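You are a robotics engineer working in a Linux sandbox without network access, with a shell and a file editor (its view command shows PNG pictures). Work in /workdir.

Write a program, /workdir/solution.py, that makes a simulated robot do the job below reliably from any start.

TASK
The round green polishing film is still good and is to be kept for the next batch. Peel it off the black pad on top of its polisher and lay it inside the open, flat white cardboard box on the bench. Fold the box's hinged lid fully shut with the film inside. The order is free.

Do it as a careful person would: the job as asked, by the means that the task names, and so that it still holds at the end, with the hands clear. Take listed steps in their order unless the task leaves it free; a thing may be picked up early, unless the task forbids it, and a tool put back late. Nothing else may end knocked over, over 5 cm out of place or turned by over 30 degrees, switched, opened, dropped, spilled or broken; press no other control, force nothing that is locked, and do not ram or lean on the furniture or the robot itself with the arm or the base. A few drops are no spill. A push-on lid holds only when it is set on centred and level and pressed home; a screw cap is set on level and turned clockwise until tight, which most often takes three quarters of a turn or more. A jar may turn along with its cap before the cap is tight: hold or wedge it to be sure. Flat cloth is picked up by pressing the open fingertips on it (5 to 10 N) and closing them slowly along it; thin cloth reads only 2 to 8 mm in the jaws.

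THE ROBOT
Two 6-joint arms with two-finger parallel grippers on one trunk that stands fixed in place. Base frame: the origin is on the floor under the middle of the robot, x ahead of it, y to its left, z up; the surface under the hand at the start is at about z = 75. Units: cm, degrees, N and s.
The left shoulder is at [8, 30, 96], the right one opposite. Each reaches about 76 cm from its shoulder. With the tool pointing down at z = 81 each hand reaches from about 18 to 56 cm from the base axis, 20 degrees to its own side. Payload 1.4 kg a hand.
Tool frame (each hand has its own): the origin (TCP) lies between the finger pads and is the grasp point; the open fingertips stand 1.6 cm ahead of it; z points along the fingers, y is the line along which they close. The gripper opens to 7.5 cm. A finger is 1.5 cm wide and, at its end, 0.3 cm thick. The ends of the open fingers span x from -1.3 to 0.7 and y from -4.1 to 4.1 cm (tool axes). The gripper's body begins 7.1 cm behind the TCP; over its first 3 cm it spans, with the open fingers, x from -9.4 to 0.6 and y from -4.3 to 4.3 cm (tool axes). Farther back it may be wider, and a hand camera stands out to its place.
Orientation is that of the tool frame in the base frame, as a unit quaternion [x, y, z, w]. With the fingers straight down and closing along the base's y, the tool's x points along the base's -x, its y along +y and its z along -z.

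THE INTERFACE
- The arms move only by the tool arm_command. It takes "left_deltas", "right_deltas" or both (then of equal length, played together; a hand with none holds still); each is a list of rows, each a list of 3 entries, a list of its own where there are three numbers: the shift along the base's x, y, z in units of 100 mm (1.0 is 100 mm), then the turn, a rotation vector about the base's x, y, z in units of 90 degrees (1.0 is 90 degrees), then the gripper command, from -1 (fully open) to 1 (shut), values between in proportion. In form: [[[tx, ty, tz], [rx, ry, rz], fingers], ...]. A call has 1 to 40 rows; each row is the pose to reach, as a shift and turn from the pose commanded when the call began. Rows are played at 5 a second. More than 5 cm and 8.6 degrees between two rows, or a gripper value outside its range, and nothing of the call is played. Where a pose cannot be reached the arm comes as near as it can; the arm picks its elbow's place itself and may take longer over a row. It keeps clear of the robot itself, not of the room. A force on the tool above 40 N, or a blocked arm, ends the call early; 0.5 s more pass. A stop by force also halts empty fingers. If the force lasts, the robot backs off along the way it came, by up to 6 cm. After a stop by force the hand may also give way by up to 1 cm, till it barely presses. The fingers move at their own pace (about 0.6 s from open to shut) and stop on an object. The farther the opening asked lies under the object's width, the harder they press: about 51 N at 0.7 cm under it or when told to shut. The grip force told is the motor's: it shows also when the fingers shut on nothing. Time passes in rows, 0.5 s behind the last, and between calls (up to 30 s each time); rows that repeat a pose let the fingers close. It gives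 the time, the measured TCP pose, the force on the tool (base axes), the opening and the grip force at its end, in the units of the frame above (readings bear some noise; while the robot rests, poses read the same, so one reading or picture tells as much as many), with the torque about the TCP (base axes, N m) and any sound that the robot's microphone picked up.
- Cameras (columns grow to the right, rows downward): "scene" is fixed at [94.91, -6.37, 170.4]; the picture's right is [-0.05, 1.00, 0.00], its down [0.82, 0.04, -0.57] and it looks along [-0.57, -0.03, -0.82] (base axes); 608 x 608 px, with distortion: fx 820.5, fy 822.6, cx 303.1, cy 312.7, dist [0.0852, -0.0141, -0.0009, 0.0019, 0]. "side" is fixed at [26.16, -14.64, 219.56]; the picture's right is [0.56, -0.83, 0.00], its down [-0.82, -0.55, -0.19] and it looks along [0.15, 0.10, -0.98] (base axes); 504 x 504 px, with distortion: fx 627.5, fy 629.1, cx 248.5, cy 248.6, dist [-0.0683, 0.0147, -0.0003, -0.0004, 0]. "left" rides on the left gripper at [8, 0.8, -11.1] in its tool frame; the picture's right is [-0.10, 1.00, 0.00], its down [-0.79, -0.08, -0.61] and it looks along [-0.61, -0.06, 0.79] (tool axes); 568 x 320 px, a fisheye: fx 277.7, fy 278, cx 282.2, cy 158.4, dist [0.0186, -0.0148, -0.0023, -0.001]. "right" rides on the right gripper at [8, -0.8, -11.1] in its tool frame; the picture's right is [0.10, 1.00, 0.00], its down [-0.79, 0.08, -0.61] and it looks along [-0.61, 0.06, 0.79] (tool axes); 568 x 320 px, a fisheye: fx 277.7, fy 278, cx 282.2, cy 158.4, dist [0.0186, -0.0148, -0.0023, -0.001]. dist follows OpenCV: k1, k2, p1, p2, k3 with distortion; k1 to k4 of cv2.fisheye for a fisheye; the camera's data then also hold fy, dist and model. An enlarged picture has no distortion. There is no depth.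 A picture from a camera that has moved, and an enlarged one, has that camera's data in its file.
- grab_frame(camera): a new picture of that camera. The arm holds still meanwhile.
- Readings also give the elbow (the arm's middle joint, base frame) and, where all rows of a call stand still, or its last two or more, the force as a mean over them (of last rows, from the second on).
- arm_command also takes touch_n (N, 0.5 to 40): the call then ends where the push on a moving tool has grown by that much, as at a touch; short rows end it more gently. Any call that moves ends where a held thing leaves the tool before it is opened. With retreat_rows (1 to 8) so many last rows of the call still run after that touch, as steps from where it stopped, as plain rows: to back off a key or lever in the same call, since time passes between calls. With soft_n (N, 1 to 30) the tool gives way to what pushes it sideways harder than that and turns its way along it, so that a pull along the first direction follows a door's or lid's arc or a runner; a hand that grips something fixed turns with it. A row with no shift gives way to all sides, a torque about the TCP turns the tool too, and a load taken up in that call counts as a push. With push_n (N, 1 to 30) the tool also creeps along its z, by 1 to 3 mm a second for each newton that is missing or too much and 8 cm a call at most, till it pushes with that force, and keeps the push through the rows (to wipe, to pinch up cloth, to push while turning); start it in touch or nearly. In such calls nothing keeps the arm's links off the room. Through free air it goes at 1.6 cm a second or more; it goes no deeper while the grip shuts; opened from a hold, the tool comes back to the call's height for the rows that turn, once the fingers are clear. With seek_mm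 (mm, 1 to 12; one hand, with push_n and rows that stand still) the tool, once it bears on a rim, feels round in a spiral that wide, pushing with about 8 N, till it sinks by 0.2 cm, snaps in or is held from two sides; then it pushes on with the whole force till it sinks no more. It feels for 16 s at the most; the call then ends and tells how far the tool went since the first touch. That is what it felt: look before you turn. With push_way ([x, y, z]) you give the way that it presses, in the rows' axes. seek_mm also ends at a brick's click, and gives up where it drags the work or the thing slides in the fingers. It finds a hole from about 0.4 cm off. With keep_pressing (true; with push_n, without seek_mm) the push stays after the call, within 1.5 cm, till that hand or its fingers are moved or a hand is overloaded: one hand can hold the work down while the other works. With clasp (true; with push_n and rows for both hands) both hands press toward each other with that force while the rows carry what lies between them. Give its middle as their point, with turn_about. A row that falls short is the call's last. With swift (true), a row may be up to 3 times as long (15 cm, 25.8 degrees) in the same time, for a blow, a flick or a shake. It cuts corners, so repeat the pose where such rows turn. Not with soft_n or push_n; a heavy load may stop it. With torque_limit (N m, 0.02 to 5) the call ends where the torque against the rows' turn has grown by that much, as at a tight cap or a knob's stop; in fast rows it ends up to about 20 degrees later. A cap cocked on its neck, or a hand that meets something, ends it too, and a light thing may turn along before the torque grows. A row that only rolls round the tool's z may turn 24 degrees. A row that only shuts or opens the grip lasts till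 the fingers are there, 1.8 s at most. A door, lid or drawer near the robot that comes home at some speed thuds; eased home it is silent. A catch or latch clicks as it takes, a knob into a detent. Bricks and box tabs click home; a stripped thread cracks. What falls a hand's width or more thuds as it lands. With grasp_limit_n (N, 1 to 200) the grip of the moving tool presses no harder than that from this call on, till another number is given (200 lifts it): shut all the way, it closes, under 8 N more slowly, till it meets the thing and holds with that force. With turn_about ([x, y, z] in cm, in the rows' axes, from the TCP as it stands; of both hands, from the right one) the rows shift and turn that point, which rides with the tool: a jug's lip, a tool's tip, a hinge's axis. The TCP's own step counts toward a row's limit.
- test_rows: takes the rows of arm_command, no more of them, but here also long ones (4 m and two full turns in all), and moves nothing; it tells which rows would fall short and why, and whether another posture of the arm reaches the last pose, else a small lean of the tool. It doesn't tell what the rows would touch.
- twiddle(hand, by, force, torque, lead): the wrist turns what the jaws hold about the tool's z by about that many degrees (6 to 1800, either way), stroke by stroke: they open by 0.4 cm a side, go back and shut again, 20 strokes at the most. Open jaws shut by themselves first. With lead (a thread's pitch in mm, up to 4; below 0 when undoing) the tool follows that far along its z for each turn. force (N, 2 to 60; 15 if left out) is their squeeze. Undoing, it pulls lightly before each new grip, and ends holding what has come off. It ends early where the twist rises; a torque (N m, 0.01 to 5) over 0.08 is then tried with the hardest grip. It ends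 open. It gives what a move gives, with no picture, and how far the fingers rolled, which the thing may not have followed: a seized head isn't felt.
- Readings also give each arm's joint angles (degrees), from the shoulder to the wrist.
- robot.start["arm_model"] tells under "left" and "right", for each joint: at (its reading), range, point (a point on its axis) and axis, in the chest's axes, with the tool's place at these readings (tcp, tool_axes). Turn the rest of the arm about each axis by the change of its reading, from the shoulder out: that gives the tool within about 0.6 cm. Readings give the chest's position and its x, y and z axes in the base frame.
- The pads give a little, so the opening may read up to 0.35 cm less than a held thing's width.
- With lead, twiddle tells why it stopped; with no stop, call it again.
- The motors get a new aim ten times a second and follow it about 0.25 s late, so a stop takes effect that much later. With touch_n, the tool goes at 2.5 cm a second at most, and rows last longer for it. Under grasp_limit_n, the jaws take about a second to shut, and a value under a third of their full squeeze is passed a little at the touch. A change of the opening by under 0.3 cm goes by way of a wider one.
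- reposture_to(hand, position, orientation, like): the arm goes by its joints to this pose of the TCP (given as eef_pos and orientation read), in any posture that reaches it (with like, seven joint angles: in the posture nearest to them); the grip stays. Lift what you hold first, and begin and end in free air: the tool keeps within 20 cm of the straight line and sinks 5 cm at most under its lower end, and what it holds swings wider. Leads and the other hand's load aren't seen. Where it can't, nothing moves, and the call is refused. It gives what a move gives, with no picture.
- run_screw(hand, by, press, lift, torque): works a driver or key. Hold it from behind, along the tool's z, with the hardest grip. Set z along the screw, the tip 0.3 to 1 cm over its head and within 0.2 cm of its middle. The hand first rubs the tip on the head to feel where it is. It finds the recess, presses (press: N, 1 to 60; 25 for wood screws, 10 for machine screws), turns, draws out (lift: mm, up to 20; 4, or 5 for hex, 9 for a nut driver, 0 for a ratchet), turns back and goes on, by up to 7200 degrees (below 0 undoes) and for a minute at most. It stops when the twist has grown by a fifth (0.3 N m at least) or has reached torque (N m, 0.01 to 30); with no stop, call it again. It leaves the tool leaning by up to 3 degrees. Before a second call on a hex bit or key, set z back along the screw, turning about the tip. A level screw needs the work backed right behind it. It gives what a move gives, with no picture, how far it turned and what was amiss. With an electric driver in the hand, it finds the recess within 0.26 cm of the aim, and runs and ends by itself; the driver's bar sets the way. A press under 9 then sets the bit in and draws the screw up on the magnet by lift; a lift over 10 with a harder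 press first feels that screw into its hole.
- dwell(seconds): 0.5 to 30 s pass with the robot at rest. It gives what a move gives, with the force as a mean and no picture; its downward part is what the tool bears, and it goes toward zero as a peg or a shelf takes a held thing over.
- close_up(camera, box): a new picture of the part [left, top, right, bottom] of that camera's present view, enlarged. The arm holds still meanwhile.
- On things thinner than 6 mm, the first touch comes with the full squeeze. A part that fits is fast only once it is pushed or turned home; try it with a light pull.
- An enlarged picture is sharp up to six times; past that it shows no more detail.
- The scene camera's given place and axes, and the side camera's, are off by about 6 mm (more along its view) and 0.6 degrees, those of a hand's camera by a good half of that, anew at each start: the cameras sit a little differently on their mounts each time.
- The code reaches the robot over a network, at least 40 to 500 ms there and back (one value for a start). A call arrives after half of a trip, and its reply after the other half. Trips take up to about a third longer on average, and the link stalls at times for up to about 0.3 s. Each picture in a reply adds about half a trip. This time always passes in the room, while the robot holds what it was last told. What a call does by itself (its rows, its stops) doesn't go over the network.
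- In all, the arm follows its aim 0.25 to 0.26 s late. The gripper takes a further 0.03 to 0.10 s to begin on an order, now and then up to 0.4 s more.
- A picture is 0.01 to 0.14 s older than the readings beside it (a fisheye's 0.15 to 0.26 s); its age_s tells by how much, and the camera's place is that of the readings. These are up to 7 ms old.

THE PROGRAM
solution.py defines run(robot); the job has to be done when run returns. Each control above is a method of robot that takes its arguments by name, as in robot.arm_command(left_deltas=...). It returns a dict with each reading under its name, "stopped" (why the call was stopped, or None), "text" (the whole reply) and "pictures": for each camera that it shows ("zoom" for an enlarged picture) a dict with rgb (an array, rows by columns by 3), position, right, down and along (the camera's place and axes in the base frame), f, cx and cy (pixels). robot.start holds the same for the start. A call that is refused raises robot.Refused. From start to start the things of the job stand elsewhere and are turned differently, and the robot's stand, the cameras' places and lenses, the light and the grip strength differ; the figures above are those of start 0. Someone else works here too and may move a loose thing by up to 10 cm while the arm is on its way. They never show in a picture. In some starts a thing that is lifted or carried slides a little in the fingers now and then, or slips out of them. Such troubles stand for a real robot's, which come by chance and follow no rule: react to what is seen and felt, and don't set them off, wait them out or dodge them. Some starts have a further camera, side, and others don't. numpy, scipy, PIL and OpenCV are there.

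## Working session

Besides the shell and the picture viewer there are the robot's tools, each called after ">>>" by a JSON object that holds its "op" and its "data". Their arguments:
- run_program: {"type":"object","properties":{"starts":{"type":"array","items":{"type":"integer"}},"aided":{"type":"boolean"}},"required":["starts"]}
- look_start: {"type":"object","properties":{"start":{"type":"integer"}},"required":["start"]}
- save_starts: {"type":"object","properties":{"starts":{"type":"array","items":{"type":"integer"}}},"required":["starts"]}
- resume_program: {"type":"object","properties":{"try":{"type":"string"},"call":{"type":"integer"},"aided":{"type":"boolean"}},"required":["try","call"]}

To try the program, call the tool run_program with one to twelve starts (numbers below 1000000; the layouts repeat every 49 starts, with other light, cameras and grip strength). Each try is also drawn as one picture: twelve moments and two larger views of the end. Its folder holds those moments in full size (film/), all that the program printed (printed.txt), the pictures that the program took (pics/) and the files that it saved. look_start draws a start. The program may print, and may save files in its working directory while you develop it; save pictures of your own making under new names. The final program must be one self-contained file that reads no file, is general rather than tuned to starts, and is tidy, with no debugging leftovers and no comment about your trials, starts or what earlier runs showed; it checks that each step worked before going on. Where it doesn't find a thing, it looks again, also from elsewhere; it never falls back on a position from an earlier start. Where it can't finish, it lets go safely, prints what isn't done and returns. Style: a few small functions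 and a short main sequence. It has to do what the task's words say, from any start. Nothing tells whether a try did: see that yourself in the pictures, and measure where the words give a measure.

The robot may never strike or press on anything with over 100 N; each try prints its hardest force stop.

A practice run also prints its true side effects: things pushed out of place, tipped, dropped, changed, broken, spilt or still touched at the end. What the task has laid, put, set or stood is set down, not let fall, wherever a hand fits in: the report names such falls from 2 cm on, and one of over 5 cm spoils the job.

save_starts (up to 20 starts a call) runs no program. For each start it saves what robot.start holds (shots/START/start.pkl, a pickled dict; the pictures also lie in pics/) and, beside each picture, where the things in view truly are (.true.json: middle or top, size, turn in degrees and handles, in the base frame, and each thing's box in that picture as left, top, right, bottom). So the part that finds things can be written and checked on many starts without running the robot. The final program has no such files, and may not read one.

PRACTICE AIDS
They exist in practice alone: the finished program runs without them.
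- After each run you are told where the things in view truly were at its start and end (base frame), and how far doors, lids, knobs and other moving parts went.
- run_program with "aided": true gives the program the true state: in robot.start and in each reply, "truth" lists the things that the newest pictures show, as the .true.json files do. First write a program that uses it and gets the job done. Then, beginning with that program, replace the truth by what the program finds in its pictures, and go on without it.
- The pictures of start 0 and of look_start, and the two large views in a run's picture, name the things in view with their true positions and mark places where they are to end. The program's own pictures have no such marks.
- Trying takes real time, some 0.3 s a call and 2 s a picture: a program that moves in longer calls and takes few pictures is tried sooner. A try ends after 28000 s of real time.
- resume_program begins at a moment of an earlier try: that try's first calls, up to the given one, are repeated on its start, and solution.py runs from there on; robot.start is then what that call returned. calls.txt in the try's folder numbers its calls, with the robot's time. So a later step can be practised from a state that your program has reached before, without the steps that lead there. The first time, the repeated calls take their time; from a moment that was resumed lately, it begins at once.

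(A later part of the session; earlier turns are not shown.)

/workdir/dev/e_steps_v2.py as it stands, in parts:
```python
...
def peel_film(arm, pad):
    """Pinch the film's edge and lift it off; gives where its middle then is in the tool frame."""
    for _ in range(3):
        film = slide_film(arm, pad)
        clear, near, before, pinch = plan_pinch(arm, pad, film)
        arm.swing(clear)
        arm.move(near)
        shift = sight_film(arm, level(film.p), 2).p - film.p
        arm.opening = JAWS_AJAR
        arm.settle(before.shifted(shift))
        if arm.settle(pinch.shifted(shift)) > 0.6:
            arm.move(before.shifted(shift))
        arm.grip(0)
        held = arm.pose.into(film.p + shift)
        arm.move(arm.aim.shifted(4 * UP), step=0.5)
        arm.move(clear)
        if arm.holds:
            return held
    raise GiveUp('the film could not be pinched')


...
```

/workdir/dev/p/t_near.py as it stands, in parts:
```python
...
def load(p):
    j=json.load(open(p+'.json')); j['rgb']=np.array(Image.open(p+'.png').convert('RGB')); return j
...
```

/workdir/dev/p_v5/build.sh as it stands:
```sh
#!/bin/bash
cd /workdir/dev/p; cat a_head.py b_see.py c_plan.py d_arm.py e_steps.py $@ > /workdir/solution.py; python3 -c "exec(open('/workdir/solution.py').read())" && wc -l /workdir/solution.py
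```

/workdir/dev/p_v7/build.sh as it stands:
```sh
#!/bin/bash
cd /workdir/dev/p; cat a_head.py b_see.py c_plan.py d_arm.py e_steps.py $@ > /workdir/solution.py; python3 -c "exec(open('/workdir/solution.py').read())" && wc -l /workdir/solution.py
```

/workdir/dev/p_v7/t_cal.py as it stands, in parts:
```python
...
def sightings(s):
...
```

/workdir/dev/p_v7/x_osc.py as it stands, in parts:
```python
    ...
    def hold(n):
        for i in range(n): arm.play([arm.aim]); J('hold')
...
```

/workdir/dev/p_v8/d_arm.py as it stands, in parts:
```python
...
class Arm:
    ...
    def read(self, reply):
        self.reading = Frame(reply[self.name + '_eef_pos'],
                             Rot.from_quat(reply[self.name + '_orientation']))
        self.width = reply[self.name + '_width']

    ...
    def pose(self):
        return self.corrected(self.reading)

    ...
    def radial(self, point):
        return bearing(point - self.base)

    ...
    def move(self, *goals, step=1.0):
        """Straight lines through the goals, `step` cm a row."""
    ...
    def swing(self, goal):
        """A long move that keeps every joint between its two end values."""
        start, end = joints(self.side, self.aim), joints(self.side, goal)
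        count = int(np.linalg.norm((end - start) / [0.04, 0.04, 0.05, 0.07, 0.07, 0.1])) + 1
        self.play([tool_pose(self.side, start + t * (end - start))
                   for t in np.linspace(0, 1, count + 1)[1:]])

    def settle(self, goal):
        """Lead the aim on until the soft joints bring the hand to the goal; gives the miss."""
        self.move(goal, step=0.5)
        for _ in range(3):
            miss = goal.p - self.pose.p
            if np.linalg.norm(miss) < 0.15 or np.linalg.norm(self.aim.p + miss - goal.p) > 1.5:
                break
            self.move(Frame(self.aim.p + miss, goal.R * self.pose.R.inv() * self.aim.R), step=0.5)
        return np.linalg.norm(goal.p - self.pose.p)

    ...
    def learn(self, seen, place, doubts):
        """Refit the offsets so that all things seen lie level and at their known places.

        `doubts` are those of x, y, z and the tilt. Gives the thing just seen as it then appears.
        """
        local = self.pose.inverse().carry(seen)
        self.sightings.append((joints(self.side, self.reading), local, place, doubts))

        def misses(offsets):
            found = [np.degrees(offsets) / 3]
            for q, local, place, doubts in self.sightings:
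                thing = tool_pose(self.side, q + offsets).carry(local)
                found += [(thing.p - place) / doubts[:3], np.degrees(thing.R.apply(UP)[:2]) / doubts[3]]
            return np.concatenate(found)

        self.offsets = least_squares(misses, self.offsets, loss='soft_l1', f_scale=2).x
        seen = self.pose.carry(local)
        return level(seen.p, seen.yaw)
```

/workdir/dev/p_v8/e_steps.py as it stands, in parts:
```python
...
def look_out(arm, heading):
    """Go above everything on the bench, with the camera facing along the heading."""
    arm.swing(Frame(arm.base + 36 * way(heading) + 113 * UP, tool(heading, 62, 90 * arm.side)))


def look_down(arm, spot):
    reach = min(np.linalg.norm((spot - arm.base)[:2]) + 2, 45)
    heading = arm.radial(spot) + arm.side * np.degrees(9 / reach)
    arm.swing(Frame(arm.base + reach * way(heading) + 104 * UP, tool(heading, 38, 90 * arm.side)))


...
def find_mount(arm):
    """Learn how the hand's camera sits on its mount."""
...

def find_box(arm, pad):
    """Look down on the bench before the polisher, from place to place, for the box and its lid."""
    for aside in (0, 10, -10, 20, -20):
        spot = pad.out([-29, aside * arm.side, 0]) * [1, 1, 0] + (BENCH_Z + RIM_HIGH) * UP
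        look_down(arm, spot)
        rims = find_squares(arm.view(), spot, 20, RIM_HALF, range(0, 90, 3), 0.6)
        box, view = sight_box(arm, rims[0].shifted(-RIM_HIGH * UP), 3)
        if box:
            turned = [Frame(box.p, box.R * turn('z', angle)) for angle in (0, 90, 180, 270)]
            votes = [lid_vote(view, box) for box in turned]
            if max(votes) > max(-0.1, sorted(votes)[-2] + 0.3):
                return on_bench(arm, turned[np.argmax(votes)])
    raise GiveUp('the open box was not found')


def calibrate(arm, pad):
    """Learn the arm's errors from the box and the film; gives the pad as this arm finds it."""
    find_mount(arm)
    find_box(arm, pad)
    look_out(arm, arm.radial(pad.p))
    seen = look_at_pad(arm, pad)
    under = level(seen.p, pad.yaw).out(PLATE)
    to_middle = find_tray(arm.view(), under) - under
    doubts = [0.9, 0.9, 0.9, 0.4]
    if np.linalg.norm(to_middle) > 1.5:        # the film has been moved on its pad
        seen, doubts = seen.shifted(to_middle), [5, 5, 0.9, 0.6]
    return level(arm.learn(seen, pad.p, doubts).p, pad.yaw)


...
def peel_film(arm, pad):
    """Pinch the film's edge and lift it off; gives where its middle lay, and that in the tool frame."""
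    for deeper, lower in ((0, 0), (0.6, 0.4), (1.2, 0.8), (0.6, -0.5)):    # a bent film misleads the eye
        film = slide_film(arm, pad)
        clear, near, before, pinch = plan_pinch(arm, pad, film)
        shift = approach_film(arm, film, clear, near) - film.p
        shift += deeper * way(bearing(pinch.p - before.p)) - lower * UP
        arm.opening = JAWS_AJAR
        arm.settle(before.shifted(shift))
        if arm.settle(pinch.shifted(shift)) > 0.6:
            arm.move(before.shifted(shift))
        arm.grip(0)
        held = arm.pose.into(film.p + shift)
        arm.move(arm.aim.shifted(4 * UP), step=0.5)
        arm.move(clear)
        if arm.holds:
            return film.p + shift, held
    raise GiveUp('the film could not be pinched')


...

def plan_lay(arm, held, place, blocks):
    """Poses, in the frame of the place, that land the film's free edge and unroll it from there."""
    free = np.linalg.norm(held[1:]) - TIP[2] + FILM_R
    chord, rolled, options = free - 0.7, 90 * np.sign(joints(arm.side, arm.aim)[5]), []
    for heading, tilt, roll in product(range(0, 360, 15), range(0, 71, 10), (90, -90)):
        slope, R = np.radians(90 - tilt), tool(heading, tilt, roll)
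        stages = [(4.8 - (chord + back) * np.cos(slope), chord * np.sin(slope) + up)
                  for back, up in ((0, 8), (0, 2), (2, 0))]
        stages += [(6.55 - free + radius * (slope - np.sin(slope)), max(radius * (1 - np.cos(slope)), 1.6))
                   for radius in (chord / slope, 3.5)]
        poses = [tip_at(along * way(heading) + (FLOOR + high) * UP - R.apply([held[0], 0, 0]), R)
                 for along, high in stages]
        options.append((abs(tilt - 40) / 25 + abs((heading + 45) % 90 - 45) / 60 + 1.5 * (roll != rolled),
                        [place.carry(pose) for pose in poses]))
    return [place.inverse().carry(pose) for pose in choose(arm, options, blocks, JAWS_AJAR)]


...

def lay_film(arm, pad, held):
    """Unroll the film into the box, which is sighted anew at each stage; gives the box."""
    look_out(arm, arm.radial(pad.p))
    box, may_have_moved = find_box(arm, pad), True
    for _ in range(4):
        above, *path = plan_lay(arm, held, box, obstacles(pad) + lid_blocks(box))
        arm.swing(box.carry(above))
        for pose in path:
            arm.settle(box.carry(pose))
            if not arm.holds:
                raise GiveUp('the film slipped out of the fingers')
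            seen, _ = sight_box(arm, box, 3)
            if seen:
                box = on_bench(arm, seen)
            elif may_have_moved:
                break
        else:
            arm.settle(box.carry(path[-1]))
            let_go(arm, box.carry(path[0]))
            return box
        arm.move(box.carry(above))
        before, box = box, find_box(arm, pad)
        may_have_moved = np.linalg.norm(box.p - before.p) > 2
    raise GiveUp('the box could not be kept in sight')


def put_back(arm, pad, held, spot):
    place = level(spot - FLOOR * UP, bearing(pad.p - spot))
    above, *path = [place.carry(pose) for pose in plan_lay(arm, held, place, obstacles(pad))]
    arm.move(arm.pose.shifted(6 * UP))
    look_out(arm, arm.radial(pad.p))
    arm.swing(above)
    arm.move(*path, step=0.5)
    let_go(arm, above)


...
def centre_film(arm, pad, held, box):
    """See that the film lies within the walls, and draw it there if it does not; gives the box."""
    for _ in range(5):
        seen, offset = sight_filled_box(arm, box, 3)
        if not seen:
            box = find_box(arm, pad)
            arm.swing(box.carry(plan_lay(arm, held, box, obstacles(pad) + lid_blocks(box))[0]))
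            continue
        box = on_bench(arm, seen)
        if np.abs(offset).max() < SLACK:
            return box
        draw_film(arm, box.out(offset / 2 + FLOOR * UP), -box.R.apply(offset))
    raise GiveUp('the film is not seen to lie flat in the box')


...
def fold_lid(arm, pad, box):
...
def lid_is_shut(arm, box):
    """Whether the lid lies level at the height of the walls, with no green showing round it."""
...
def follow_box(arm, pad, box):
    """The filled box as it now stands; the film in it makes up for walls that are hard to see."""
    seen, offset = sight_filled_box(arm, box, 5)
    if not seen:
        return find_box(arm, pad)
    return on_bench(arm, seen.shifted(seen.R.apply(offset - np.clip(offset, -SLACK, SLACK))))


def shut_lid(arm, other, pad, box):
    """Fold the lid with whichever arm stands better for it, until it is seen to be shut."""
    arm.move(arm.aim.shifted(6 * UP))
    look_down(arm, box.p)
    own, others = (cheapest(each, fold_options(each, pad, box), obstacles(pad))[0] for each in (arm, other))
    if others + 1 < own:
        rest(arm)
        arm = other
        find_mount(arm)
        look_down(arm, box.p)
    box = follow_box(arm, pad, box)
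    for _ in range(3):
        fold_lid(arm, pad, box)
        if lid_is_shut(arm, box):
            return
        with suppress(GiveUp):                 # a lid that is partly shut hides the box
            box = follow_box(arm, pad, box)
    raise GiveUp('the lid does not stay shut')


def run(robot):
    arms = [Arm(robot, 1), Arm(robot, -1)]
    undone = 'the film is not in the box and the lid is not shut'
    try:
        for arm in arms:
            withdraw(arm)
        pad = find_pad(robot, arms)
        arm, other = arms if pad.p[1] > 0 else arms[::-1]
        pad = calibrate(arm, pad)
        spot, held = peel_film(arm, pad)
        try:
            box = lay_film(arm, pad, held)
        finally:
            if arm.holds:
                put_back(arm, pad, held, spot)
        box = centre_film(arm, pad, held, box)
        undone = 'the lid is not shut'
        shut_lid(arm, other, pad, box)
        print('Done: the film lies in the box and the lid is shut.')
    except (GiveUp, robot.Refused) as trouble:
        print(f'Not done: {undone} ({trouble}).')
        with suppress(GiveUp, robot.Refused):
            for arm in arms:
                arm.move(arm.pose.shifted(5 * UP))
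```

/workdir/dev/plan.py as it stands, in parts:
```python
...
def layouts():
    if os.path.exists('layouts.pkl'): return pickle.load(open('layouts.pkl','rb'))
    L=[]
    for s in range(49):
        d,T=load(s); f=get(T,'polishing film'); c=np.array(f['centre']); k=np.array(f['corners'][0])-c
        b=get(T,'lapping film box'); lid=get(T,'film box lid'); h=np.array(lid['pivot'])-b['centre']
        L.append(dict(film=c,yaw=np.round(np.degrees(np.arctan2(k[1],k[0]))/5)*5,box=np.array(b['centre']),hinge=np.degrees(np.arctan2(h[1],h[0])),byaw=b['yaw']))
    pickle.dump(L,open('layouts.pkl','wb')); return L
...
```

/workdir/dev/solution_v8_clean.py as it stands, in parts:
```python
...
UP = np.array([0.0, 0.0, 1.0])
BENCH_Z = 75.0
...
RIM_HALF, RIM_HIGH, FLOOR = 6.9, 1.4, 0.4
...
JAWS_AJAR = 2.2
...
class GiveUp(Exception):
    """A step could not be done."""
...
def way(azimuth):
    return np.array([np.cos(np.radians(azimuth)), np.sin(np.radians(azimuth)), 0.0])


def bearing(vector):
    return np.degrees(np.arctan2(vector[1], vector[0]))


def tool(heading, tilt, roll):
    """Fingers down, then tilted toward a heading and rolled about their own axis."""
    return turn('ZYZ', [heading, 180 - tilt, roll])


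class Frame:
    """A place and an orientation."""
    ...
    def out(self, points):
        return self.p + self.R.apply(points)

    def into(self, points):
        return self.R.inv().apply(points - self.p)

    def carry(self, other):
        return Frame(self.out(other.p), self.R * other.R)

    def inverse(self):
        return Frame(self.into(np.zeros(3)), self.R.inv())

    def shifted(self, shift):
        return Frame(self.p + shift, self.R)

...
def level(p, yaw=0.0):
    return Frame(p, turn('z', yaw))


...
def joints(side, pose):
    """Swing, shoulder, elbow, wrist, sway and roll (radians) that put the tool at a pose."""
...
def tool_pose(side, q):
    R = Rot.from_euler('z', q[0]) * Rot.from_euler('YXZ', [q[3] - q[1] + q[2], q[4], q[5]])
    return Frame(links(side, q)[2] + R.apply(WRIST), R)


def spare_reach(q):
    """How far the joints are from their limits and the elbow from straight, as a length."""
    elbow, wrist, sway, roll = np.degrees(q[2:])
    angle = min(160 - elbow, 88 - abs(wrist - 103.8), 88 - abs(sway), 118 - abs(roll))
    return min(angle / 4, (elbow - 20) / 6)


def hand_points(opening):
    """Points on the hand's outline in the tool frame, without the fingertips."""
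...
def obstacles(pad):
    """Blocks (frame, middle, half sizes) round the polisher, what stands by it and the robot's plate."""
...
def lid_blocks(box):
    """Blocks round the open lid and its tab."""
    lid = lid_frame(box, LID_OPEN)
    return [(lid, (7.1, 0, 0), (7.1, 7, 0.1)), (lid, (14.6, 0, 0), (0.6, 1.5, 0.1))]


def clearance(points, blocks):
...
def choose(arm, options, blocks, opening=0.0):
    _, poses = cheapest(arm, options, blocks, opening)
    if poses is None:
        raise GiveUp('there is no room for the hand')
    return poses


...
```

View /workdir/dev/m.png

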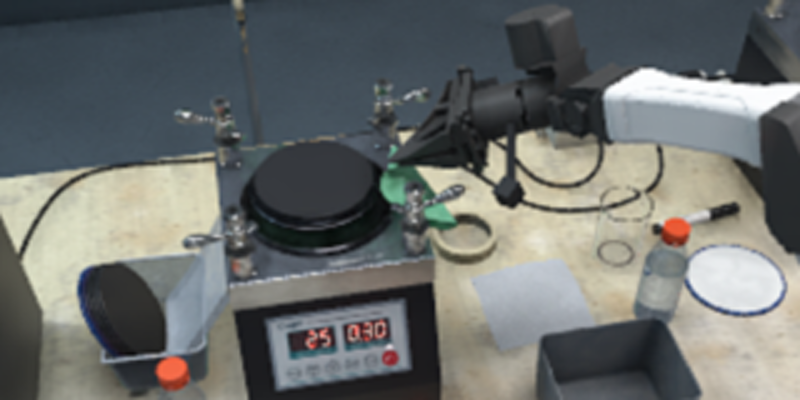

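```bash
cd /workdir/dev/p; python3 - <<'E'
import re
def sub(f,a,b):
    s=open(f).read(); assert s.count(a)==1,(f,a,s.count(a)); open(f,'w').write(s.replace(a,b))
sub('d_arm.py','''        seen = self.pose.carry(local)
        return level(seen.p, seen.yaw)
''','''        return self.recall(-1)

    def recall(self, index):
        """A thing seen before, where the present offsets put it."""
        q, local, _, _ = self.sightings[index]
        seen = tool_pose(self.side, q + self.offsets).carry(local)
        return level(seen.p, seen.yaw)
''')
e='e_steps.py'
sub(e,'''    reach = min(np.linalg.norm((spot - arm.base)[:2]) + 2, 45)
    heading = arm.radial(spot) + arm.side * np.degrees(9 / reach)
    arm.swing(Frame(arm.base + reach * way(heading) + 104 * UP, tool(heading, 38, 90 * arm.side)))
''','''    """Hold the hand so that a spot on the bench shows beside the fingers and what they hold."""
    far = np.linalg.norm((spot - arm.base)[:2]) + 2
    reach, beyond = min(far, 45), np.clip(far - 45, 0, 20)
    heading = arm.radial(spot) + arm.side * np.degrees(9 / reach)
    arm.swing(Frame(arm.base + reach * way(heading) + (104 + 0.5 * beyond) * UP,
                    tool(heading, 38 + 1.3 * beyond, 90 * arm.side)))
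''')
sub(e,'''def find_box(arm, pad):
    """Look down on the bench before the polisher, from place to place, for the box and its lid."""
    for aside in (0, 10, -10, 20, -20):
        spot = pad.out([-29, aside * arm.side, 0]) * [1, 1, 0] + (BENCH_Z + RIM_HIGH) * UP
''','''def find_box(arm, pad, last=None):
    """Search the bench before the polisher for the open box; gives `last` if it stays hidden."""
    places = [pad.out([-29, aside * arm.side, 0]) for aside in (0, 10, -10, 20, -20)]
    for x, y, _ in [last.p, *places] if last else places:
        spot = np.array([x, y, BENCH_Z + RIM_HIGH])
''')
sub(e,'''    raise GiveUp('the open box was not found')


def calibrate(arm, pad):
    """Learn the arm's errors from the box and the film; gives the pad as this arm finds it."""
    find_mount(arm)
    find_box(arm, pad)
''','''    return last


def calibrate(arm, pad):
    """Learn the arm's errors from the box and the film; gives pad and box as this arm finds them."""
    find_mount(arm)
    if not find_box(arm, pad):
        raise GiveUp('the open box was not found')
''')
sub(e,"    return level(arm.learn(seen, pad.p, doubts).p, pad.yaw)\n","    return level(arm.learn(seen, pad.p, doubts).p, pad.yaw), arm.recall(0)\n")
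sub(e,"gives where its middle lay, and that in the tool frame.","gives its middle in the tool frame.")
sub(e,"            return film.p + shift, held\n","            return held\n")
sub(e,'''def plan_lay(arm, held, place, blocks):
    """Poses, in the frame of the place, that land the film's free edge and unroll it from there."""''','''def plan_lay(arm, pad, held, box):
    """Poses, in the frame of the box, that land the film's free edge and unroll it from there."""''')
sub(e,'''                        [place.carry(pose) for pose in poses]))
    return [place.inverse().carry(pose) for pose in choose(arm, options, blocks, JAWS_AJAR)]
''','''                        [box.carry(pose) for pose in poses]))
    poses = choose(arm, options, obstacles(pad) + lid_blocks(box), JAWS_AJAR)
    return [box.inverse().carry(pose) for pose in poses]
''')
sub(e,"def lay_film(arm, pad, held):","def lay_film(arm, pad, held, box):")
sub(e,"box, may_have_moved = find_box(arm, pad), True","box, may_have_moved = find_box(arm, pad, box), True")
sub(e,"above, *path = plan_lay(arm, held, box, obstacles(pad) + lid_blocks(box))","above, *path = plan_lay(arm, pad, held, box)")
sub(e,"before, box = box, find_box(arm, pad)","before, box = box, find_box(arm, pad, box)")
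sub(e,'''def put_back(arm, pad, held, spot):
    place = level(spot - FLOOR * UP, bearing(pad.p - spot))
    above, *path = [place.carry(pose) for pose in plan_lay(arm, held, place, obstacles(pad))]
    arm.move(arm.pose.shifted(6 * UP))
    look_out(arm, arm.radial(pad.p))
''','''def set_down(arm, pad, held, box):
    """Let go of the film safely, where the box was first seen."""
    above, *path = [box.carry(pose) for pose in plan_lay(arm, pad, held, box)]
    arm.move(arm.pose.shifted(6 * UP))
    look_down(arm, box.p)
''')
sub(e,'''            box = find_box(arm, pad)
            arm.swing(box.carry(plan_lay(arm, held, box, obstacles(pad) + lid_blocks(box))[0]))''','''            box = find_box(arm, pad, box)
            arm.swing(box.carry(plan_lay(arm, pad, held, box)[0]))''')
sub(e,"        return find_box(arm, pad)\n","        return find_box(arm, pad, box)\n")
sub(e,'''    box = follow_box(arm, pad, box)
    for _ in range(3):
        fold_lid(arm, pad, box)
        if lid_is_shut(arm, box):
            return
        with suppress(GiveUp):                 # a lid that is partly shut hides the box
            box = follow_box(arm, pad, box)
''','''    for _ in range(3):
        box = follow_box(arm, pad, box)
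        fold_lid(arm, pad, box)
        if lid_is_shut(arm, box):
            return
''')
sub(e,'''        pad = calibrate(arm, pad)
        spot, held = peel_film(arm, pad)
        try:
            box = lay_film(arm, pad, held)
        finally:
            if arm.holds:
                put_back(arm, pad, held, spot)
''','''        pad, box = calibrate(arm, pad)
        held = peel_film(arm, pad)
        try:
            box = lay_film(arm, pad, held, box)
        finally:
            if arm.holds:
                set_down(arm, pad, held, box)
''')
E
cat > t_down.py <<'E'
import pickle,sys
d=sys.argv[1]
for f in ('a_head','b_see','c_plan','d_arm','e_steps'): exec(open(d+'/'+f+'.py').read())
L=pickle.load(open('../layouts.pkl','rb'))
class A(Arm):
    def __init__(s,side): s.side=side; s.base=np.array([6.,30*side,0]); s.offsets=np.zeros(6); s.sent=None; s.path=[]
    def play(s,poses): s.path=poses; s.sent=poses[-1]
a_=np.radians(np.arange(0,360,30))
def film_pts(pose):
    flat=np.c_[6.35*np.cos(a_),0*a_,6.5+6.35*np.sin(a_)]; p=pose.out(flat)
    return np.vstack([p,p-np.outer((flat[:,2]/12.8)**2*6,UP)])
for k,l in (L.items() if isinstance(L,dict) else enumerate(L)):
    pad=level(l['film'],l['yaw']); a=A(1 if pad.p[1]>0 else -1); box=np.r_[l['box'][:2],76.4]
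    far=np.linalg.norm((box-a.base)[:2])
    h=a.radial(pad.p); a.sent=Frame(a.base+36*way(h)+113*UP,tool(h,62,90*a.side)); s=''; low=9
    for n,spot in enumerate([box]+[pad.out([-29,x*a.side,0]) for x in (0,10,-10,20,-20)]):
        look_down(a,spot); P=a.sent
        re=min(spare_reach(joints(a.side,p)) for p in a.path)
        cf=clearance(np.vstack([film_pts(p) for p in a.path]),obstacles(pad)); ch=clearance(np.vstack([p.out(hand_points(0)) for p in a.path]),obstacles(pad))
        v=P.into(box)-[8,.8*a.side,-11.1]
        s+=' | %3.0f re%.0f f%.0f h%.0f'%(np.degrees(np.arctan2(-v[1]*a.side,v[2])),re,cf,ch); low=min(low,re*2,cf,ch)
    if far>45 or low<3: print('%2d %2.0f'%(k,far),s)
E
python3 t_down.py ../p_v8; echo; python3 t_down.py .
```

```text
 0 41  |  33 re8 f-3 h8 |  34 re8 f-3 h8 |  30 re8 f-2 h9 |  35 re8 f-1 h10 |  33 re8 f-1 h10 |  37 re8 f-1 h10
 1 44  |  31 re8 f-3 h10 |  27 re8 f-3 h8 |  28 re9 f-2 h8 |  30 re8 f-3 h8 |  40 re8 f-3 h7 |  29 re8 f-3 h8
 2 40  |  33 re8 f-1 h10 |  36 re8 f-2 h9 |  34 re8 f-2 h9 |  36 re8 f-1 h10 |  38 re8 f-1 h10 |  37 re8 f-1 h10
 3 48  |  25 re8 f0 h13 |  27 re8 f-2 h9 |  29 re8 f-2 h9 |  24 re8 f-1 h10 |  39 re8 f-1 h10 |  23 re8 f-1 h10
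 4 45  |  30 re8 f-1 h12 |  31 re8 f-2 h9 |  32 re8 f-2 h9 |  29 re8 f-1 h10 |  40 re8 f-1 h10 |  29 re8 f-1 h10
 5 49  |  24 re8 f1 h12 |  26 re8 f-1 h10 |  28 re8 f-2 h9 |  23 re8 f-2 h10 |  35 re8 f-1 h10 |  23 re8 f-1 h11
 6 39  |  33 re8 f-1 h11 |  38 re8 f-2 h9 |  33 re8 f-2 h9 |  39 re8 f-1 h10 |  35 re8 f-1 h10 |  41 re8 f-1 h10
 7 36  |  33 re8 f-2 h8 |  36 re9 f-3 h7 |  32 re9 f-3 h7 |  43 re8 f-3 h7 |  37 re8 f-3 h6 |  43 re8 f-2 h7
 8 40  |  33 re8 f-1 h10 |  37 re8 f-2 h9 |  33 re8 f-2 h9 |  37 re8 f-1 h10 |  36 re8 f-1 h10 |  39 re8 f-1 h10
 9 33  |  33 re8 f-1 h11 |  36 re9 f-2 h9 |  34 re9 f-2 h9 |  46 re8 f-3 h8 |  40 re8 f-3 h6 |  49 re8 f-3 h7
10 42  |  33 re8 f-3 h4 |  31 re8 f-2 h5 |  20 re9 f-3 h5 |  33 re8 f-3 h5 |  15 re9 f-3 h5 |  33 re8 f-3 h6
11 45  |  29 re8 f-0 h13 |  31 re8 f-2 h9 |  32 re8 f-2 h9 |  29 re8 f-1 h10 |  41 re8 f-1 h10 |  28 re8 f-1 h10
12 43  |  32 re8 f-3 h8 |  31 re8 f-3 h8 |  29 re8 f-2 h9 |  31 re8 f-1 h10 |  34 re8 f-1 h10 |  32 re8 f-1 h10
13 45  |  30 re8 f-2 h9 |  29 re8 f-2 h9 |  29 re8 f-2 h9 |  29 re8 f-2 h10 |  32 re8 f-1 h10 |  30 re8 f-1 h11
14 39  |  33 re8 f-1 h11 |  37 re8 f-2 h9 |  34 re8 f-2 h9 |  38 re8 f-1 h10 |  37 re8 f-1 h10 |  39 re8 f-1 h10
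15 42  |  33 re8 f-2 h9 |  33 re8 f-2 h9 |  32 re8 f-2 h9 |  34 re8 f-2 h10 |  33 re8 f-1 h11 |  35 re8 f-1 h11
16 55  |  16 re8 f0 h10 |  16 re8 f-0 h9 |  18 re8 f-2 h7 |  16 re8 f-1 h8 |  14 re8 f-3 h6 |  15 re8 f-2 h6
17 36  |  33 re8 f-2 h9 |  37 re9 f-3 h8 |  32 re9 f-3 h8 |  43 re8 f-3 h8 |  35 re8 f-3 h7 |  45 re8 f-3 h8
18 47  |  27 re8 f-0 h13 |  30 re8 f-2 h9 |  31 re8 f-2 h9 |  27 re8 f-1 h10 |  40 re8 f-1 h10 |  26 re8 f-1 h10
19 60  |  10 re8 f-0 h9 |  10 re8 f-1 h8 |  12 re8 f-2 h5 |   9 re8 f-2 h7 |   6 re8 f-3 h8 |   9 re8 f-2 h8
20 42  |  33 re8 f-3 h8 |  33 re8 f-3 h8 |  30 re8 f-2 h9 |  33 re8 f-1 h10 |  34 re8 f-1 h10 |  35 re8 f-1 h10
21 50  |  23 re8 f-0 h11 |  25 re8 f-3 h8 |  25 re8 f-3 h7 |  23 re8 f-2 h9 |  34 re8 f-3 h8 |  22 re8 f-2 h9
22 37  |  33 re8 f-2 h8 |  30 re9 f-3 h8 |  28 re9 f-3 h7 |  39 re8 f-3 h6 |  40 re9 f-3 h4 |  41 re8 f-2 h5
23 47  |  27 re8 f-2 h10 |  26 re8 f-3 h8 |  25 re9 f-3 h7 |  26 re8 f-2 h9 |  33 re8 f-3 h8 |  25 re8 f-2 h9
24 57  |  13 re8 f-1 h7 |  13 re8 f-0 h8 |  14 re8 f-2 h7 |  13 re8 f-1 h8 |  13 re8 f-2 h4 |  13 re8 f-2 h5
25 47  |  26 re8 f-1 h11 |  27 re8 f-2 h9 |  28 re8 f-2 h9 |  25 re8 f-1 h10 |  36 re8 f-1 h10 |  25 re8 f-1 h10
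26 49  |  24 re8 f0 h12 |  25 re8 f-1 h10 |  27 re8 f-2 h9 |  23 re8 f-2 h10 |  33 re8 f-1 h11 |  23 re8 f-1 h11
27 40  |  33 re8 f-2 h8 |  35 re8 f-3 h8 |  31 re9 f-3 h7 |  37 re8 f-2 h9 |  35 re8 f-3 h8 |  37 re8 f-2 h9
28 40  |  33 re8 f-1 h10 |  36 re8 f-2 h10 |  33 re8 f-2 h9 |  36 re8 f-2 h10 |  34 re8 f-1 h10 |  38 re8 f-1 h11
29 41  |  33 re8 f-2 h10 |  35 re8 f-3 h8 |  32 re8 f-3 h7 |  34 re8 f-2 h9 |  37 re8 f-3 h8 |  34 re8 f-2 h9
30 50  |  23 re8 f2 h14 |  26 re8 f-1 h10 |  30 re8 f-2 h9 |  23 re8 f-2 h10 |  37 re8 f-1 h11 |  22 re8 f-1 h11
31 47  |  26 re8 f-2 h10 |  27 re8 f-2 h9 |  27 re8 f-2 h9 |  25 re8 f-1 h10 |  35 re8 f-1 h10 |  25 re8 f-1 h10
32 40  |  33 re8 f-1 h11 |  34 re9 f-2 h9 |  36 re9 f-2 h10 |  36 re8 f-2 h9 |  45 re8 f-2 h9 |  36 re8 f-2 h9
33 39  |  33 re8 f-1 h10 |  37 re8 f-2 h9 |  33 re8 f-2 h9 |  38 re8 f-1 h10 |  37 re8 f-1 h10 |  39 re8 f-1 h10
34 45  |  30 re8 f-2 h9 |  30 re8 f-2 h9 |  29 re8 f-2 h9 |  28 re8 f-1 h10 |  37 re8 f-1 h10 |  28 re8 f-1 h10
35 42  |  33 re8 f-3 h10 |  29 re9 f-3 h9 |  34 re9 f-2 h9 |  34 re8 f-3 h8 |  48 re8 f-3 h6 |  34 re8 f-3 h7
36 47  |  28 re8 f-0 h11 |  28 re8 f-1 h10 |  30 re8 f-2 h9 |  26 re8 f-2 h10 |  35 re8 f-1 h10 |  26 re8 f-1 h11
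37 42  |  33 re8 f-2 h9 |  33 re8 f-2 h9 |  32 re8 f-2 h9 |  33 re8 f-2 h10 |  35 re8 f-1 h10 |  34 re8 f-1 h11
38 43  |  33 re8 f-3 h8 |  32 re8 f-2 h8 |  30 re8 f-2 h9 |  32 re8 f-1 h10 |  36 re8 f-1 h10 |  33 re8 f-1 h10
39 43  |  33 re8 f-2 h9 |  33 re8 f-2 h9 |  32 re8 f-2 h9 |  32 re8 f-1 h10 |  38 re8 f-1 h10 |  32 re8 f-1 h10
40 48  |  26 re8 f1 h14 |  30 re8 f-2 h9 |  32 re8 f-2 h9 |  26 re8 f-1 h10 |  42 re8 f-1 h10 |  25 re8 f-1 h10
41 46  |  28 re8 f-0 h11 |  29 re8 f-1 h10 |  30 re8 f-2 h9 |  27 re8 f-2 h10 |  36 re8 f-1 h10 |  26 re8 f-1 h11
42 39  |  33 re8 f-1 h11 |  38 re8 f-2 h9 |  33 re8 f-2 h9 |  40 re8 f-1 h10 |  35 re8 f-1 h10 |  42 re8 f-1 h10
43 50  |  23 re8 f1 h13 |  25 re8 f-1 h10 |  28 re8 f-2 h9 |  22 re8 f-2 h10 |  36 re8 f-1 h10 |  22 re8 f-1 h11
44 38  |  33 re8 f-0 h11 |  34 re9 f-1 h10 |  33 re9 f-1 h10 |  41 re8 f-2 h9 |  41 re8 f-3 h8 |  43 re8 f-3 h9
45 33  |  33 re8 f-3 h8 |  39 re9 f-3 h7 |  32 re9 f-3 h7 |  48 re8 f-3 h7 |  34 re8 f-3 h6 |  49 re8 f-2 h7
46 57  |  13 re8 f-0 h10 |  13 re8 f-0 h10 |  15 re8 f-2 h7 |  12 re8 f-2 h8 |  11 re8 f-3 h8 |  12 re8 f-2 h8
47 42  |  33 re8 f-2 h9 |  29 re8 f-3 h7 |  27 re9 f-3 h7 |  34 re8 f-3 h7 |  37 re8 f-3 h6 |  33 re8 f-2 h7
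48 33  |  33 re8 f-2 h10 |  37 re9 f-3 h8 |  34 re9 f-3 h8 |  47 re8 f-3 h7 |  42 re8 f-3 h5 |  47 re8 f-2 h6

 0 41  |  33 re8 f-3 h8 |  34 re8 f-3 h8 |  30 re8 f-2 h9 |  41 re8 f-2 h10 |  33 re8 f-2 h10 |  51 re8 f-1 h11
 1 44  |  32 re8 f-2 h10 |  27 re8 f-3 h8 |  28 re9 f-2 h8 |  32 re8 f-2 h8 |  40 re8 f-2 h7 |  40 re8 f-2 h9
 2 40  |  33 re8 f-1 h10 |  37 re8 f-2 h9 |  34 re8 f-2 h9 |  42 re8 f-2 h10 |  38 re8 f-2 h10 |  51 re8 f-1 h11
 3 48  |  31 re8 f1 h14 |  28 re8 f-2 h9 |  29 re8 f-2 h9 |  32 re8 f-2 h10 |  39 re8 f-2 h10 |  39 re8 f-1 h11
 4 45  |  32 re8 f-0 h12 |  32 re8 f-2 h9 |  32 re8 f-2 h9 |  36 re8 f-2 h10 |  40 re8 f-2 h10 |  44 re8 f-1 h11
 5 49  |  31 re8 f1 h13 |  29 re8 f-1 h10 |  28 re8 f-2 h10 |  34 re8 f-2 h10 |  35 re8 f-1 h11 |  42 re8 f-1 h12
 6 39  |  33 re8 f-1 h11 |  38 re8 f-2 h9 |  33 re8 f-2 h9 |  46 re8 f-2 h10 |  35 re8 f-2 h10 |  55 re8 f-1 h11
 7 36  |  33 re8 f-2 h8 |  36 re9 f-3 h7 |  32 re9 f-3 h7 |  45 re8 f-3 h7 |  37 re8 f-2 h6 |  54 re8 f-2 h8
 8 40  |  33 re8 f-1 h10 |  37 re8 f-2 h9 |  33 re8 f-2 h9 |  44 re8 f-2 h10 |  36 re8 f-2 h10 |  53 re8 f-1 h11
 9 33  |  33 re8 f-1 h11 |  36 re9 f-2 h9 |  34 re9 f-2 h9 |  46 re8 f-3 h8 |  40 re8 f-3 h6 |  55 re8 f-2 h8
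10 42  |  33 re8 f-3 h4 |  31 re8 f-2 h5 |  20 re9 f-3 h5 |  41 re8 f-3 h5 |  15 re8 f-3 h6 |  52 re8 f-3 h7
11 45  |  32 re8 f-0 h13 |  32 re8 f-2 h9 |  32 re8 f-2 h9 |  36 re8 f-2 h10 |  41 re8 f-2 h10 |  43 re8 f-1 h11
12 43  |  33 re8 f-3 h8 |  32 re8 f-3 h8 |  29 re8 f-2 h9 |  38 re8 f-2 h10 |  34 re8 f-2 h10 |  47 re8 f-1 h11
13 45  |  32 re8 f-2 h9 |  32 re8 f-2 h10 |  29 re8 f-2 h10 |  39 re8 f-2 h10 |  32 re8 f-1 h11 |  48 re8 f-1 h12
14 39  |  33 re8 f-1 h11 |  38 re8 f-2 h9 |  34 re8 f-2 h9 |  45 re8 f-2 h10 |  37 re8 f-2 h10 |  54 re8 f-1 h11
15 42  |  33 re8 f-2 h9 |  37 re8 f-2 h9 |  32 re8 f-2 h10 |  44 re8 f-2 h10 |  33 re8 f-1 h11 |  54 re8 f-1 h12
16 55  |  31 re8 f1 h11 |  33 re8 f1 h12 |  23 re8 f-0 h8 |  41 re8 f0 h9 |  14 re8 f-3 h6 |  40 re8 f-2 h6
17 36  |  33 re8 f-2 h9 |  37 re9 f-3 h8 |  32 re9 f-3 h8 |  46 re8 f-2 h8 |  35 re8 f-2 h7 |  55 re8 f-2 h9
18 47  |  31 re8 f0 h13 |  30 re8 f-2 h9 |  31 re8 f-2 h9 |  34 re8 f-2 h10 |  40 re8 f-2 h10 |  42 re8 f-1 h11
19 60  |  32 re8 f-1 h12 |  23 re8 f1 h10 |  13 re8 f-2 h5 |  35 re8 f-2 h6 |   6 re8 f-3 h9 |  35 re8 f-2 h9
20 42  |  33 re8 f-3 h8 |  34 re8 f-3 h8 |  30 re8 f-2 h9 |  40 re8 f-2 h10 |  34 re8 f-2 h10 |  49 re8 f-1 h11
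21 50  |  31 re8 f1 h14 |  25 re8 f-3 h8 |  25 re8 f-3 h7 |  31 re8 f-2 h9 |  34 re8 f-2 h9 |  39 re8 f-2 h10
22 37  |  33 re8 f-2 h8 |  30 re9 f-3 h8 |  28 re9 f-3 h7 |  39 re8 f-3 h6 |  40 re9 f-3 h4 |  48 re8 f-2 h6
23 47  |  31 re8 f-0 h11 |  26 re8 f-3 h8 |  25 re9 f-3 h7 |  32 re8 f-2 h9 |  33 re8 f-2 h8 |  41 re8 f-2 h10
24 57  |  31 re8 f0 h9 |  35 re8 f0 h11 |  23 re8 f-0 h8 |  38 re8 f-0 h9 |  13 re8 f-2 h4 |  38 re8 f-2 h5
25 47  |  31 re8 f-0 h11 |  28 re8 f-2 h9 |  28 re8 f-2 h9 |  33 re8 f-2 h10 |  36 re8 f-2 h10 |  41 re8 f-1 h11
26 49  |  31 re8 f1 h13 |  29 re8 f-1 h11 |  27 re8 f-2 h10 |  35 re8 f-2 h10 |  33 re8 f-1 h11 |  44 re8 f-1 h12
27 40  |  33 re8 f-2 h8 |  35 re8 f-3 h8 |  31 re9 f-3 h7 |  43 re8 f-2 h9 |  35 re8 f-2 h8 |  52 re8 f-2 h10
28 40  |  33 re8 f-1 h10 |  38 re8 f-1 h10 |  33 re8 f-2 h10 |  46 re8 f-2 h10 |  34 re8 f-1 h11 |  55 re8 f-1 h12
29 41  |  33 re8 f-2 h10 |  35 re8 f-3 h8 |  32 re8 f-3 h7 |  41 re8 f-2 h9 |  37 re8 f-2 h9 |  50 re8 f-2 h10
30 50  |  31 re8 f3 h16 |  30 re8 f-1 h11 |  30 re8 f-2 h10 |  35 re8 f-2 h10 |  37 re8 f-1 h11 |  43 re8 f-1 h12
31 47  |  31 re8 f-0 h10 |  28 re8 f-2 h9 |  27 re8 f-2 h9 |  33 re8 f-2 h10 |  35 re8 f-2 h10 |  41 re8 f-1 h11
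32 40  |  33 re8 f-1 h11 |  34 re9 f-2 h9 |  36 re9 f-2 h10 |  39 re8 f-2 h10 |  45 re8 f-2 h9 |  46 re8 f-1 h10
33 39  |  33 re8 f-1 h10 |  38 re8 f-2 h9 |  33 re8 f-2 h9 |  44 re8 f-2 h10 |  37 re8 f-2 h10 |  53 re8 f-1 h11
34 45  |  32 re8 f-2 h10 |  30 re8 f-2 h9 |  29 re8 f-2 h9 |  35 re8 f-2 h10 |  37 re8 f-2 h10 |  44 re8 f-1 h11
35 42  |  33 re8 f-3 h10 |  29 re9 f-3 h9 |  34 re9 f-2 h9 |  34 re8 f-3 h8 |  48 re8 f-3 h6 |  41 re8 f-2 h8
36 47  |  31 re8 f-0 h11 |  31 re8 f-1 h10 |  30 re8 f-2 h10 |  37 re8 f-2 h10 |  35 re8 f-1 h11 |  45 re8 f-1 h12
37 42  |  33 re8 f-2 h9 |  36 re8 f-1 h10 |  32 re8 f-2 h10 |  43 re8 f-2 h10 |  35 re8 f-1 h11 |  52 re8 f-1 h12
38 43  |  33 re8 f-3 h8 |  33 re8 f-2 h8 |  30 re8 f-2 h9 |  39 re8 f-2 h10 |  36 re8 f-2 h10 |  48 re8 f-1 h11
39 43  |  33 re8 f-2 h9 |  33 re8 f-2 h9 |  32 re8 f-2 h9 |  38 re8 f-2 h10 |  38 re8 f-2 h10 |  47 re8 f-1 h11
40 48  |  31 re8 f1 h15 |  30 re8 f-2 h9 |  32 re8 f-2 h9 |  33 re8 f-2 h10 |  42 re8 f-2 h10 |  40 re8 f-1 h11
41 46  |  31 re8 f0 h12 |  31 re8 f-1 h10 |  30 re8 f-2 h10 |  37 re8 f-2 h10 |  36 re8 f-1 h11 |  45 re8 f-1 h12
42 39  |  33 re8 f-1 h11 |  39 re8 f-2 h9 |  33 re8 f-2 h9 |  46 re8 f-2 h10 |  35 re8 f-2 h10 |  56 re8 f-1 h11
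43 50  |  31 re8 f2 h14 |  28 re8 f-1 h10 |  28 re8 f-2 h10 |  33 re8 f-2 h10 |  36 re8 f-1 h11 |  41 re8 f-1 h12
44 38  |  33 re8 f-0 h11 |  34 re9 f-1 h10 |  33 re9 f-1 h10 |  41 re8 f-2 h9 |  41 re8 f-3 h8 |  50 re8 f-2 h9
45 33  |  33 re8 f-3 h8 |  39 re9 f-3 h7 |  32 re9 f-3 h7 |  50 re8 f-3 h7 |  34 re8 f-2 h6 |  59 re8 f-2 h8
46 57  |  31 re8 f1 h13 |  27 re8 f1 h12 |  17 re8 f-2 h7 |  38 re8 f-1 h8 |  11 re8 f-3 h8 |  37 re8 f-2 h8
47 42  |  33 re8 f-2 h9 |  29 re8 f-3 h7 |  27 re9 f-3 h7 |  36 re8 f-3 h7 |  37 re8 f-2 h6 |  45 re8 f-2 h8
48 33  |  33 re8 f-2 h10 |  37 re9 f-3 h8 |  34 re9 f-3 h8 |  47 re8 f-3 h7 |  42 re8 f-3 h5 |  55 re8 f-2 h7
```

```bash
cd /workdir/dev/p; sed -n 55,103p z_dbg.py; cat z_opt.py; cat > x_hide.py <<'E'
_fb=find_box
def find_box(arm,pad,last=None):
    if arm.holds:
        look_down(arm,last.p); print('forced: hidden; last',last.p.round(1),round(last.yaw),'seen now',_fb(arm,pad,last).p.round(1) if MODE==2 else '')
        if MODE==1: raise GiveUp('forced trouble')
        return last
    return _fb(arm,pad,last)
_run=run
def run(robot):
    global MODE
    MODE=int(abs(robot.start['left_eef_pos'][0])*100)%2
    print('mode',MODE); _run(robot)
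E
./build.sh x_hide.py
```

```text
    if isinstance(x,np.ndarray) and x.size>8: return 'clear %.2f %s'%(x.mean(),x[:len(x)//4*4].reshape(4,-1).mean(1))
    if isinstance(x,(float,np.floating)): return '%.2f'%x
    return str(x)
STEPS=('slide_film','peel_film','lay_film','fold_lid','centre_film','find_box','shut_lid')
def fl(f): return [f.p.tolist(),f.R.as_quat().tolist()]
def unfl(x): return Frame(x[0],Rot.from_quat(x[1]))
def dump(name,a):
    import json; s=a[0]
    with open('states.txt','a') as f: print(json.dumps(dict(call=NCALL[0],name=name,side=s.side,opening=s.opening,offsets=s.offsets.tolist(),mount=fl(s.mount),sent=fl(s.sent),sightings=[[q.tolist(),fl(l),np.array(p).tolist(),[min(x,1e9) for x in d]] for q,l,p,d in s.sightings],args=[fl(x) if isinstance(x,Frame) else x.tolist() for x in a[1:] if isinstance(x,(Frame,np.ndarray))])),file=f)
def undump(robot,d):
    s=Arm(robot,d['side']); s.opening=d['opening']; s.offsets=np.array(d['offsets']); s.mount=unfl(d['mount']); s.sent=unfl(d['sent'])
    s.sightings=[(np.array(q),unfl(l),np.array(p),dd) for q,l,p,dd in d['sightings']]; return s,[unfl(x) if len(x)==2 else np.array(x) for x in d['args']]
def _trace(name,truth=False):
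    fn=globals()[name]
    def f(*a,**k):
        if a and isinstance(a[0],Arm) and name in STEPS: dump(name,a)
        r=fn(*a,**k); log('   #%d %s ->'%(NCALL[0],name),show(r),tru() if truth else '')
        if name in ('find_pad','calibrate'): PADS.append(r)
        return r
    globals()[name]=f
for _n in ('find_tray','fit_box','fit_shut_lid','find_film','lid_vote','find_disc','fit_fingers','film_clings'): _trace(_n)
for _n in ('find_pad','find_box','slide_film','peel_film','lay_film','sight_filled_box','follow_box','draw_film','fold_lid','sight_film','on_bench','lid_is_shut','centre_film','calibrate'):
    if _n in globals(): _trace(_n,True)
_fo=fit_outline
def fit_outline(view,image,*a):
    r=_fo(view,image,*a)
    if image is view.filmy: log('   fit_film ->',show(r))
    return r
_bo=ndimage.binary_opening
def _bo2(*a):
    r=_bo(*a); log('   cling score %.3f'%r.mean(),tru()); return r
ndimage.binary_opening=_bo2
_learn=Arm.learn
def _l(s,*a):
    r=_learn(s,*a); log('   offsets',np.degrees(s.offsets).round(1)); return r
Arm.learn=_l
_choose=choose
def choose(arm,options,blocks,opening=0.0):
    r=_choose(arm,options,blocks,opening); pen=[o[0] for o in options if o[1] is r][0]
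    z=r[0].R.apply(UP)
    log('   choose pen %.2f reach %.1f clear %.1f heading %.0f tilt %.0f q %s'%(pen,min(spare_reach(joints(arm.side,p)-arm.offsets) for p in r),clearance(np.vstack([p.out(hand_points(opening)) for p in r]),blocks),bearing(z),np.degrees(np.arccos(-z[2])),np.degrees(joints(arm.side,r[0])).round()))
    return r
_run=run
def run(robot):
    _hook(robot); log(tru())
    if 'scene' in robot.start['pictures']: SCENE.append(View(robot.start['pictures']['scene']))
    try: _run(robot)
    except Exception: log(traceback.format_exc()); print(traceback.format_exc().strip().split('\n')[-1])
    log('END',tru())
SHOTS=[]
960 /workdir/solution.py
```

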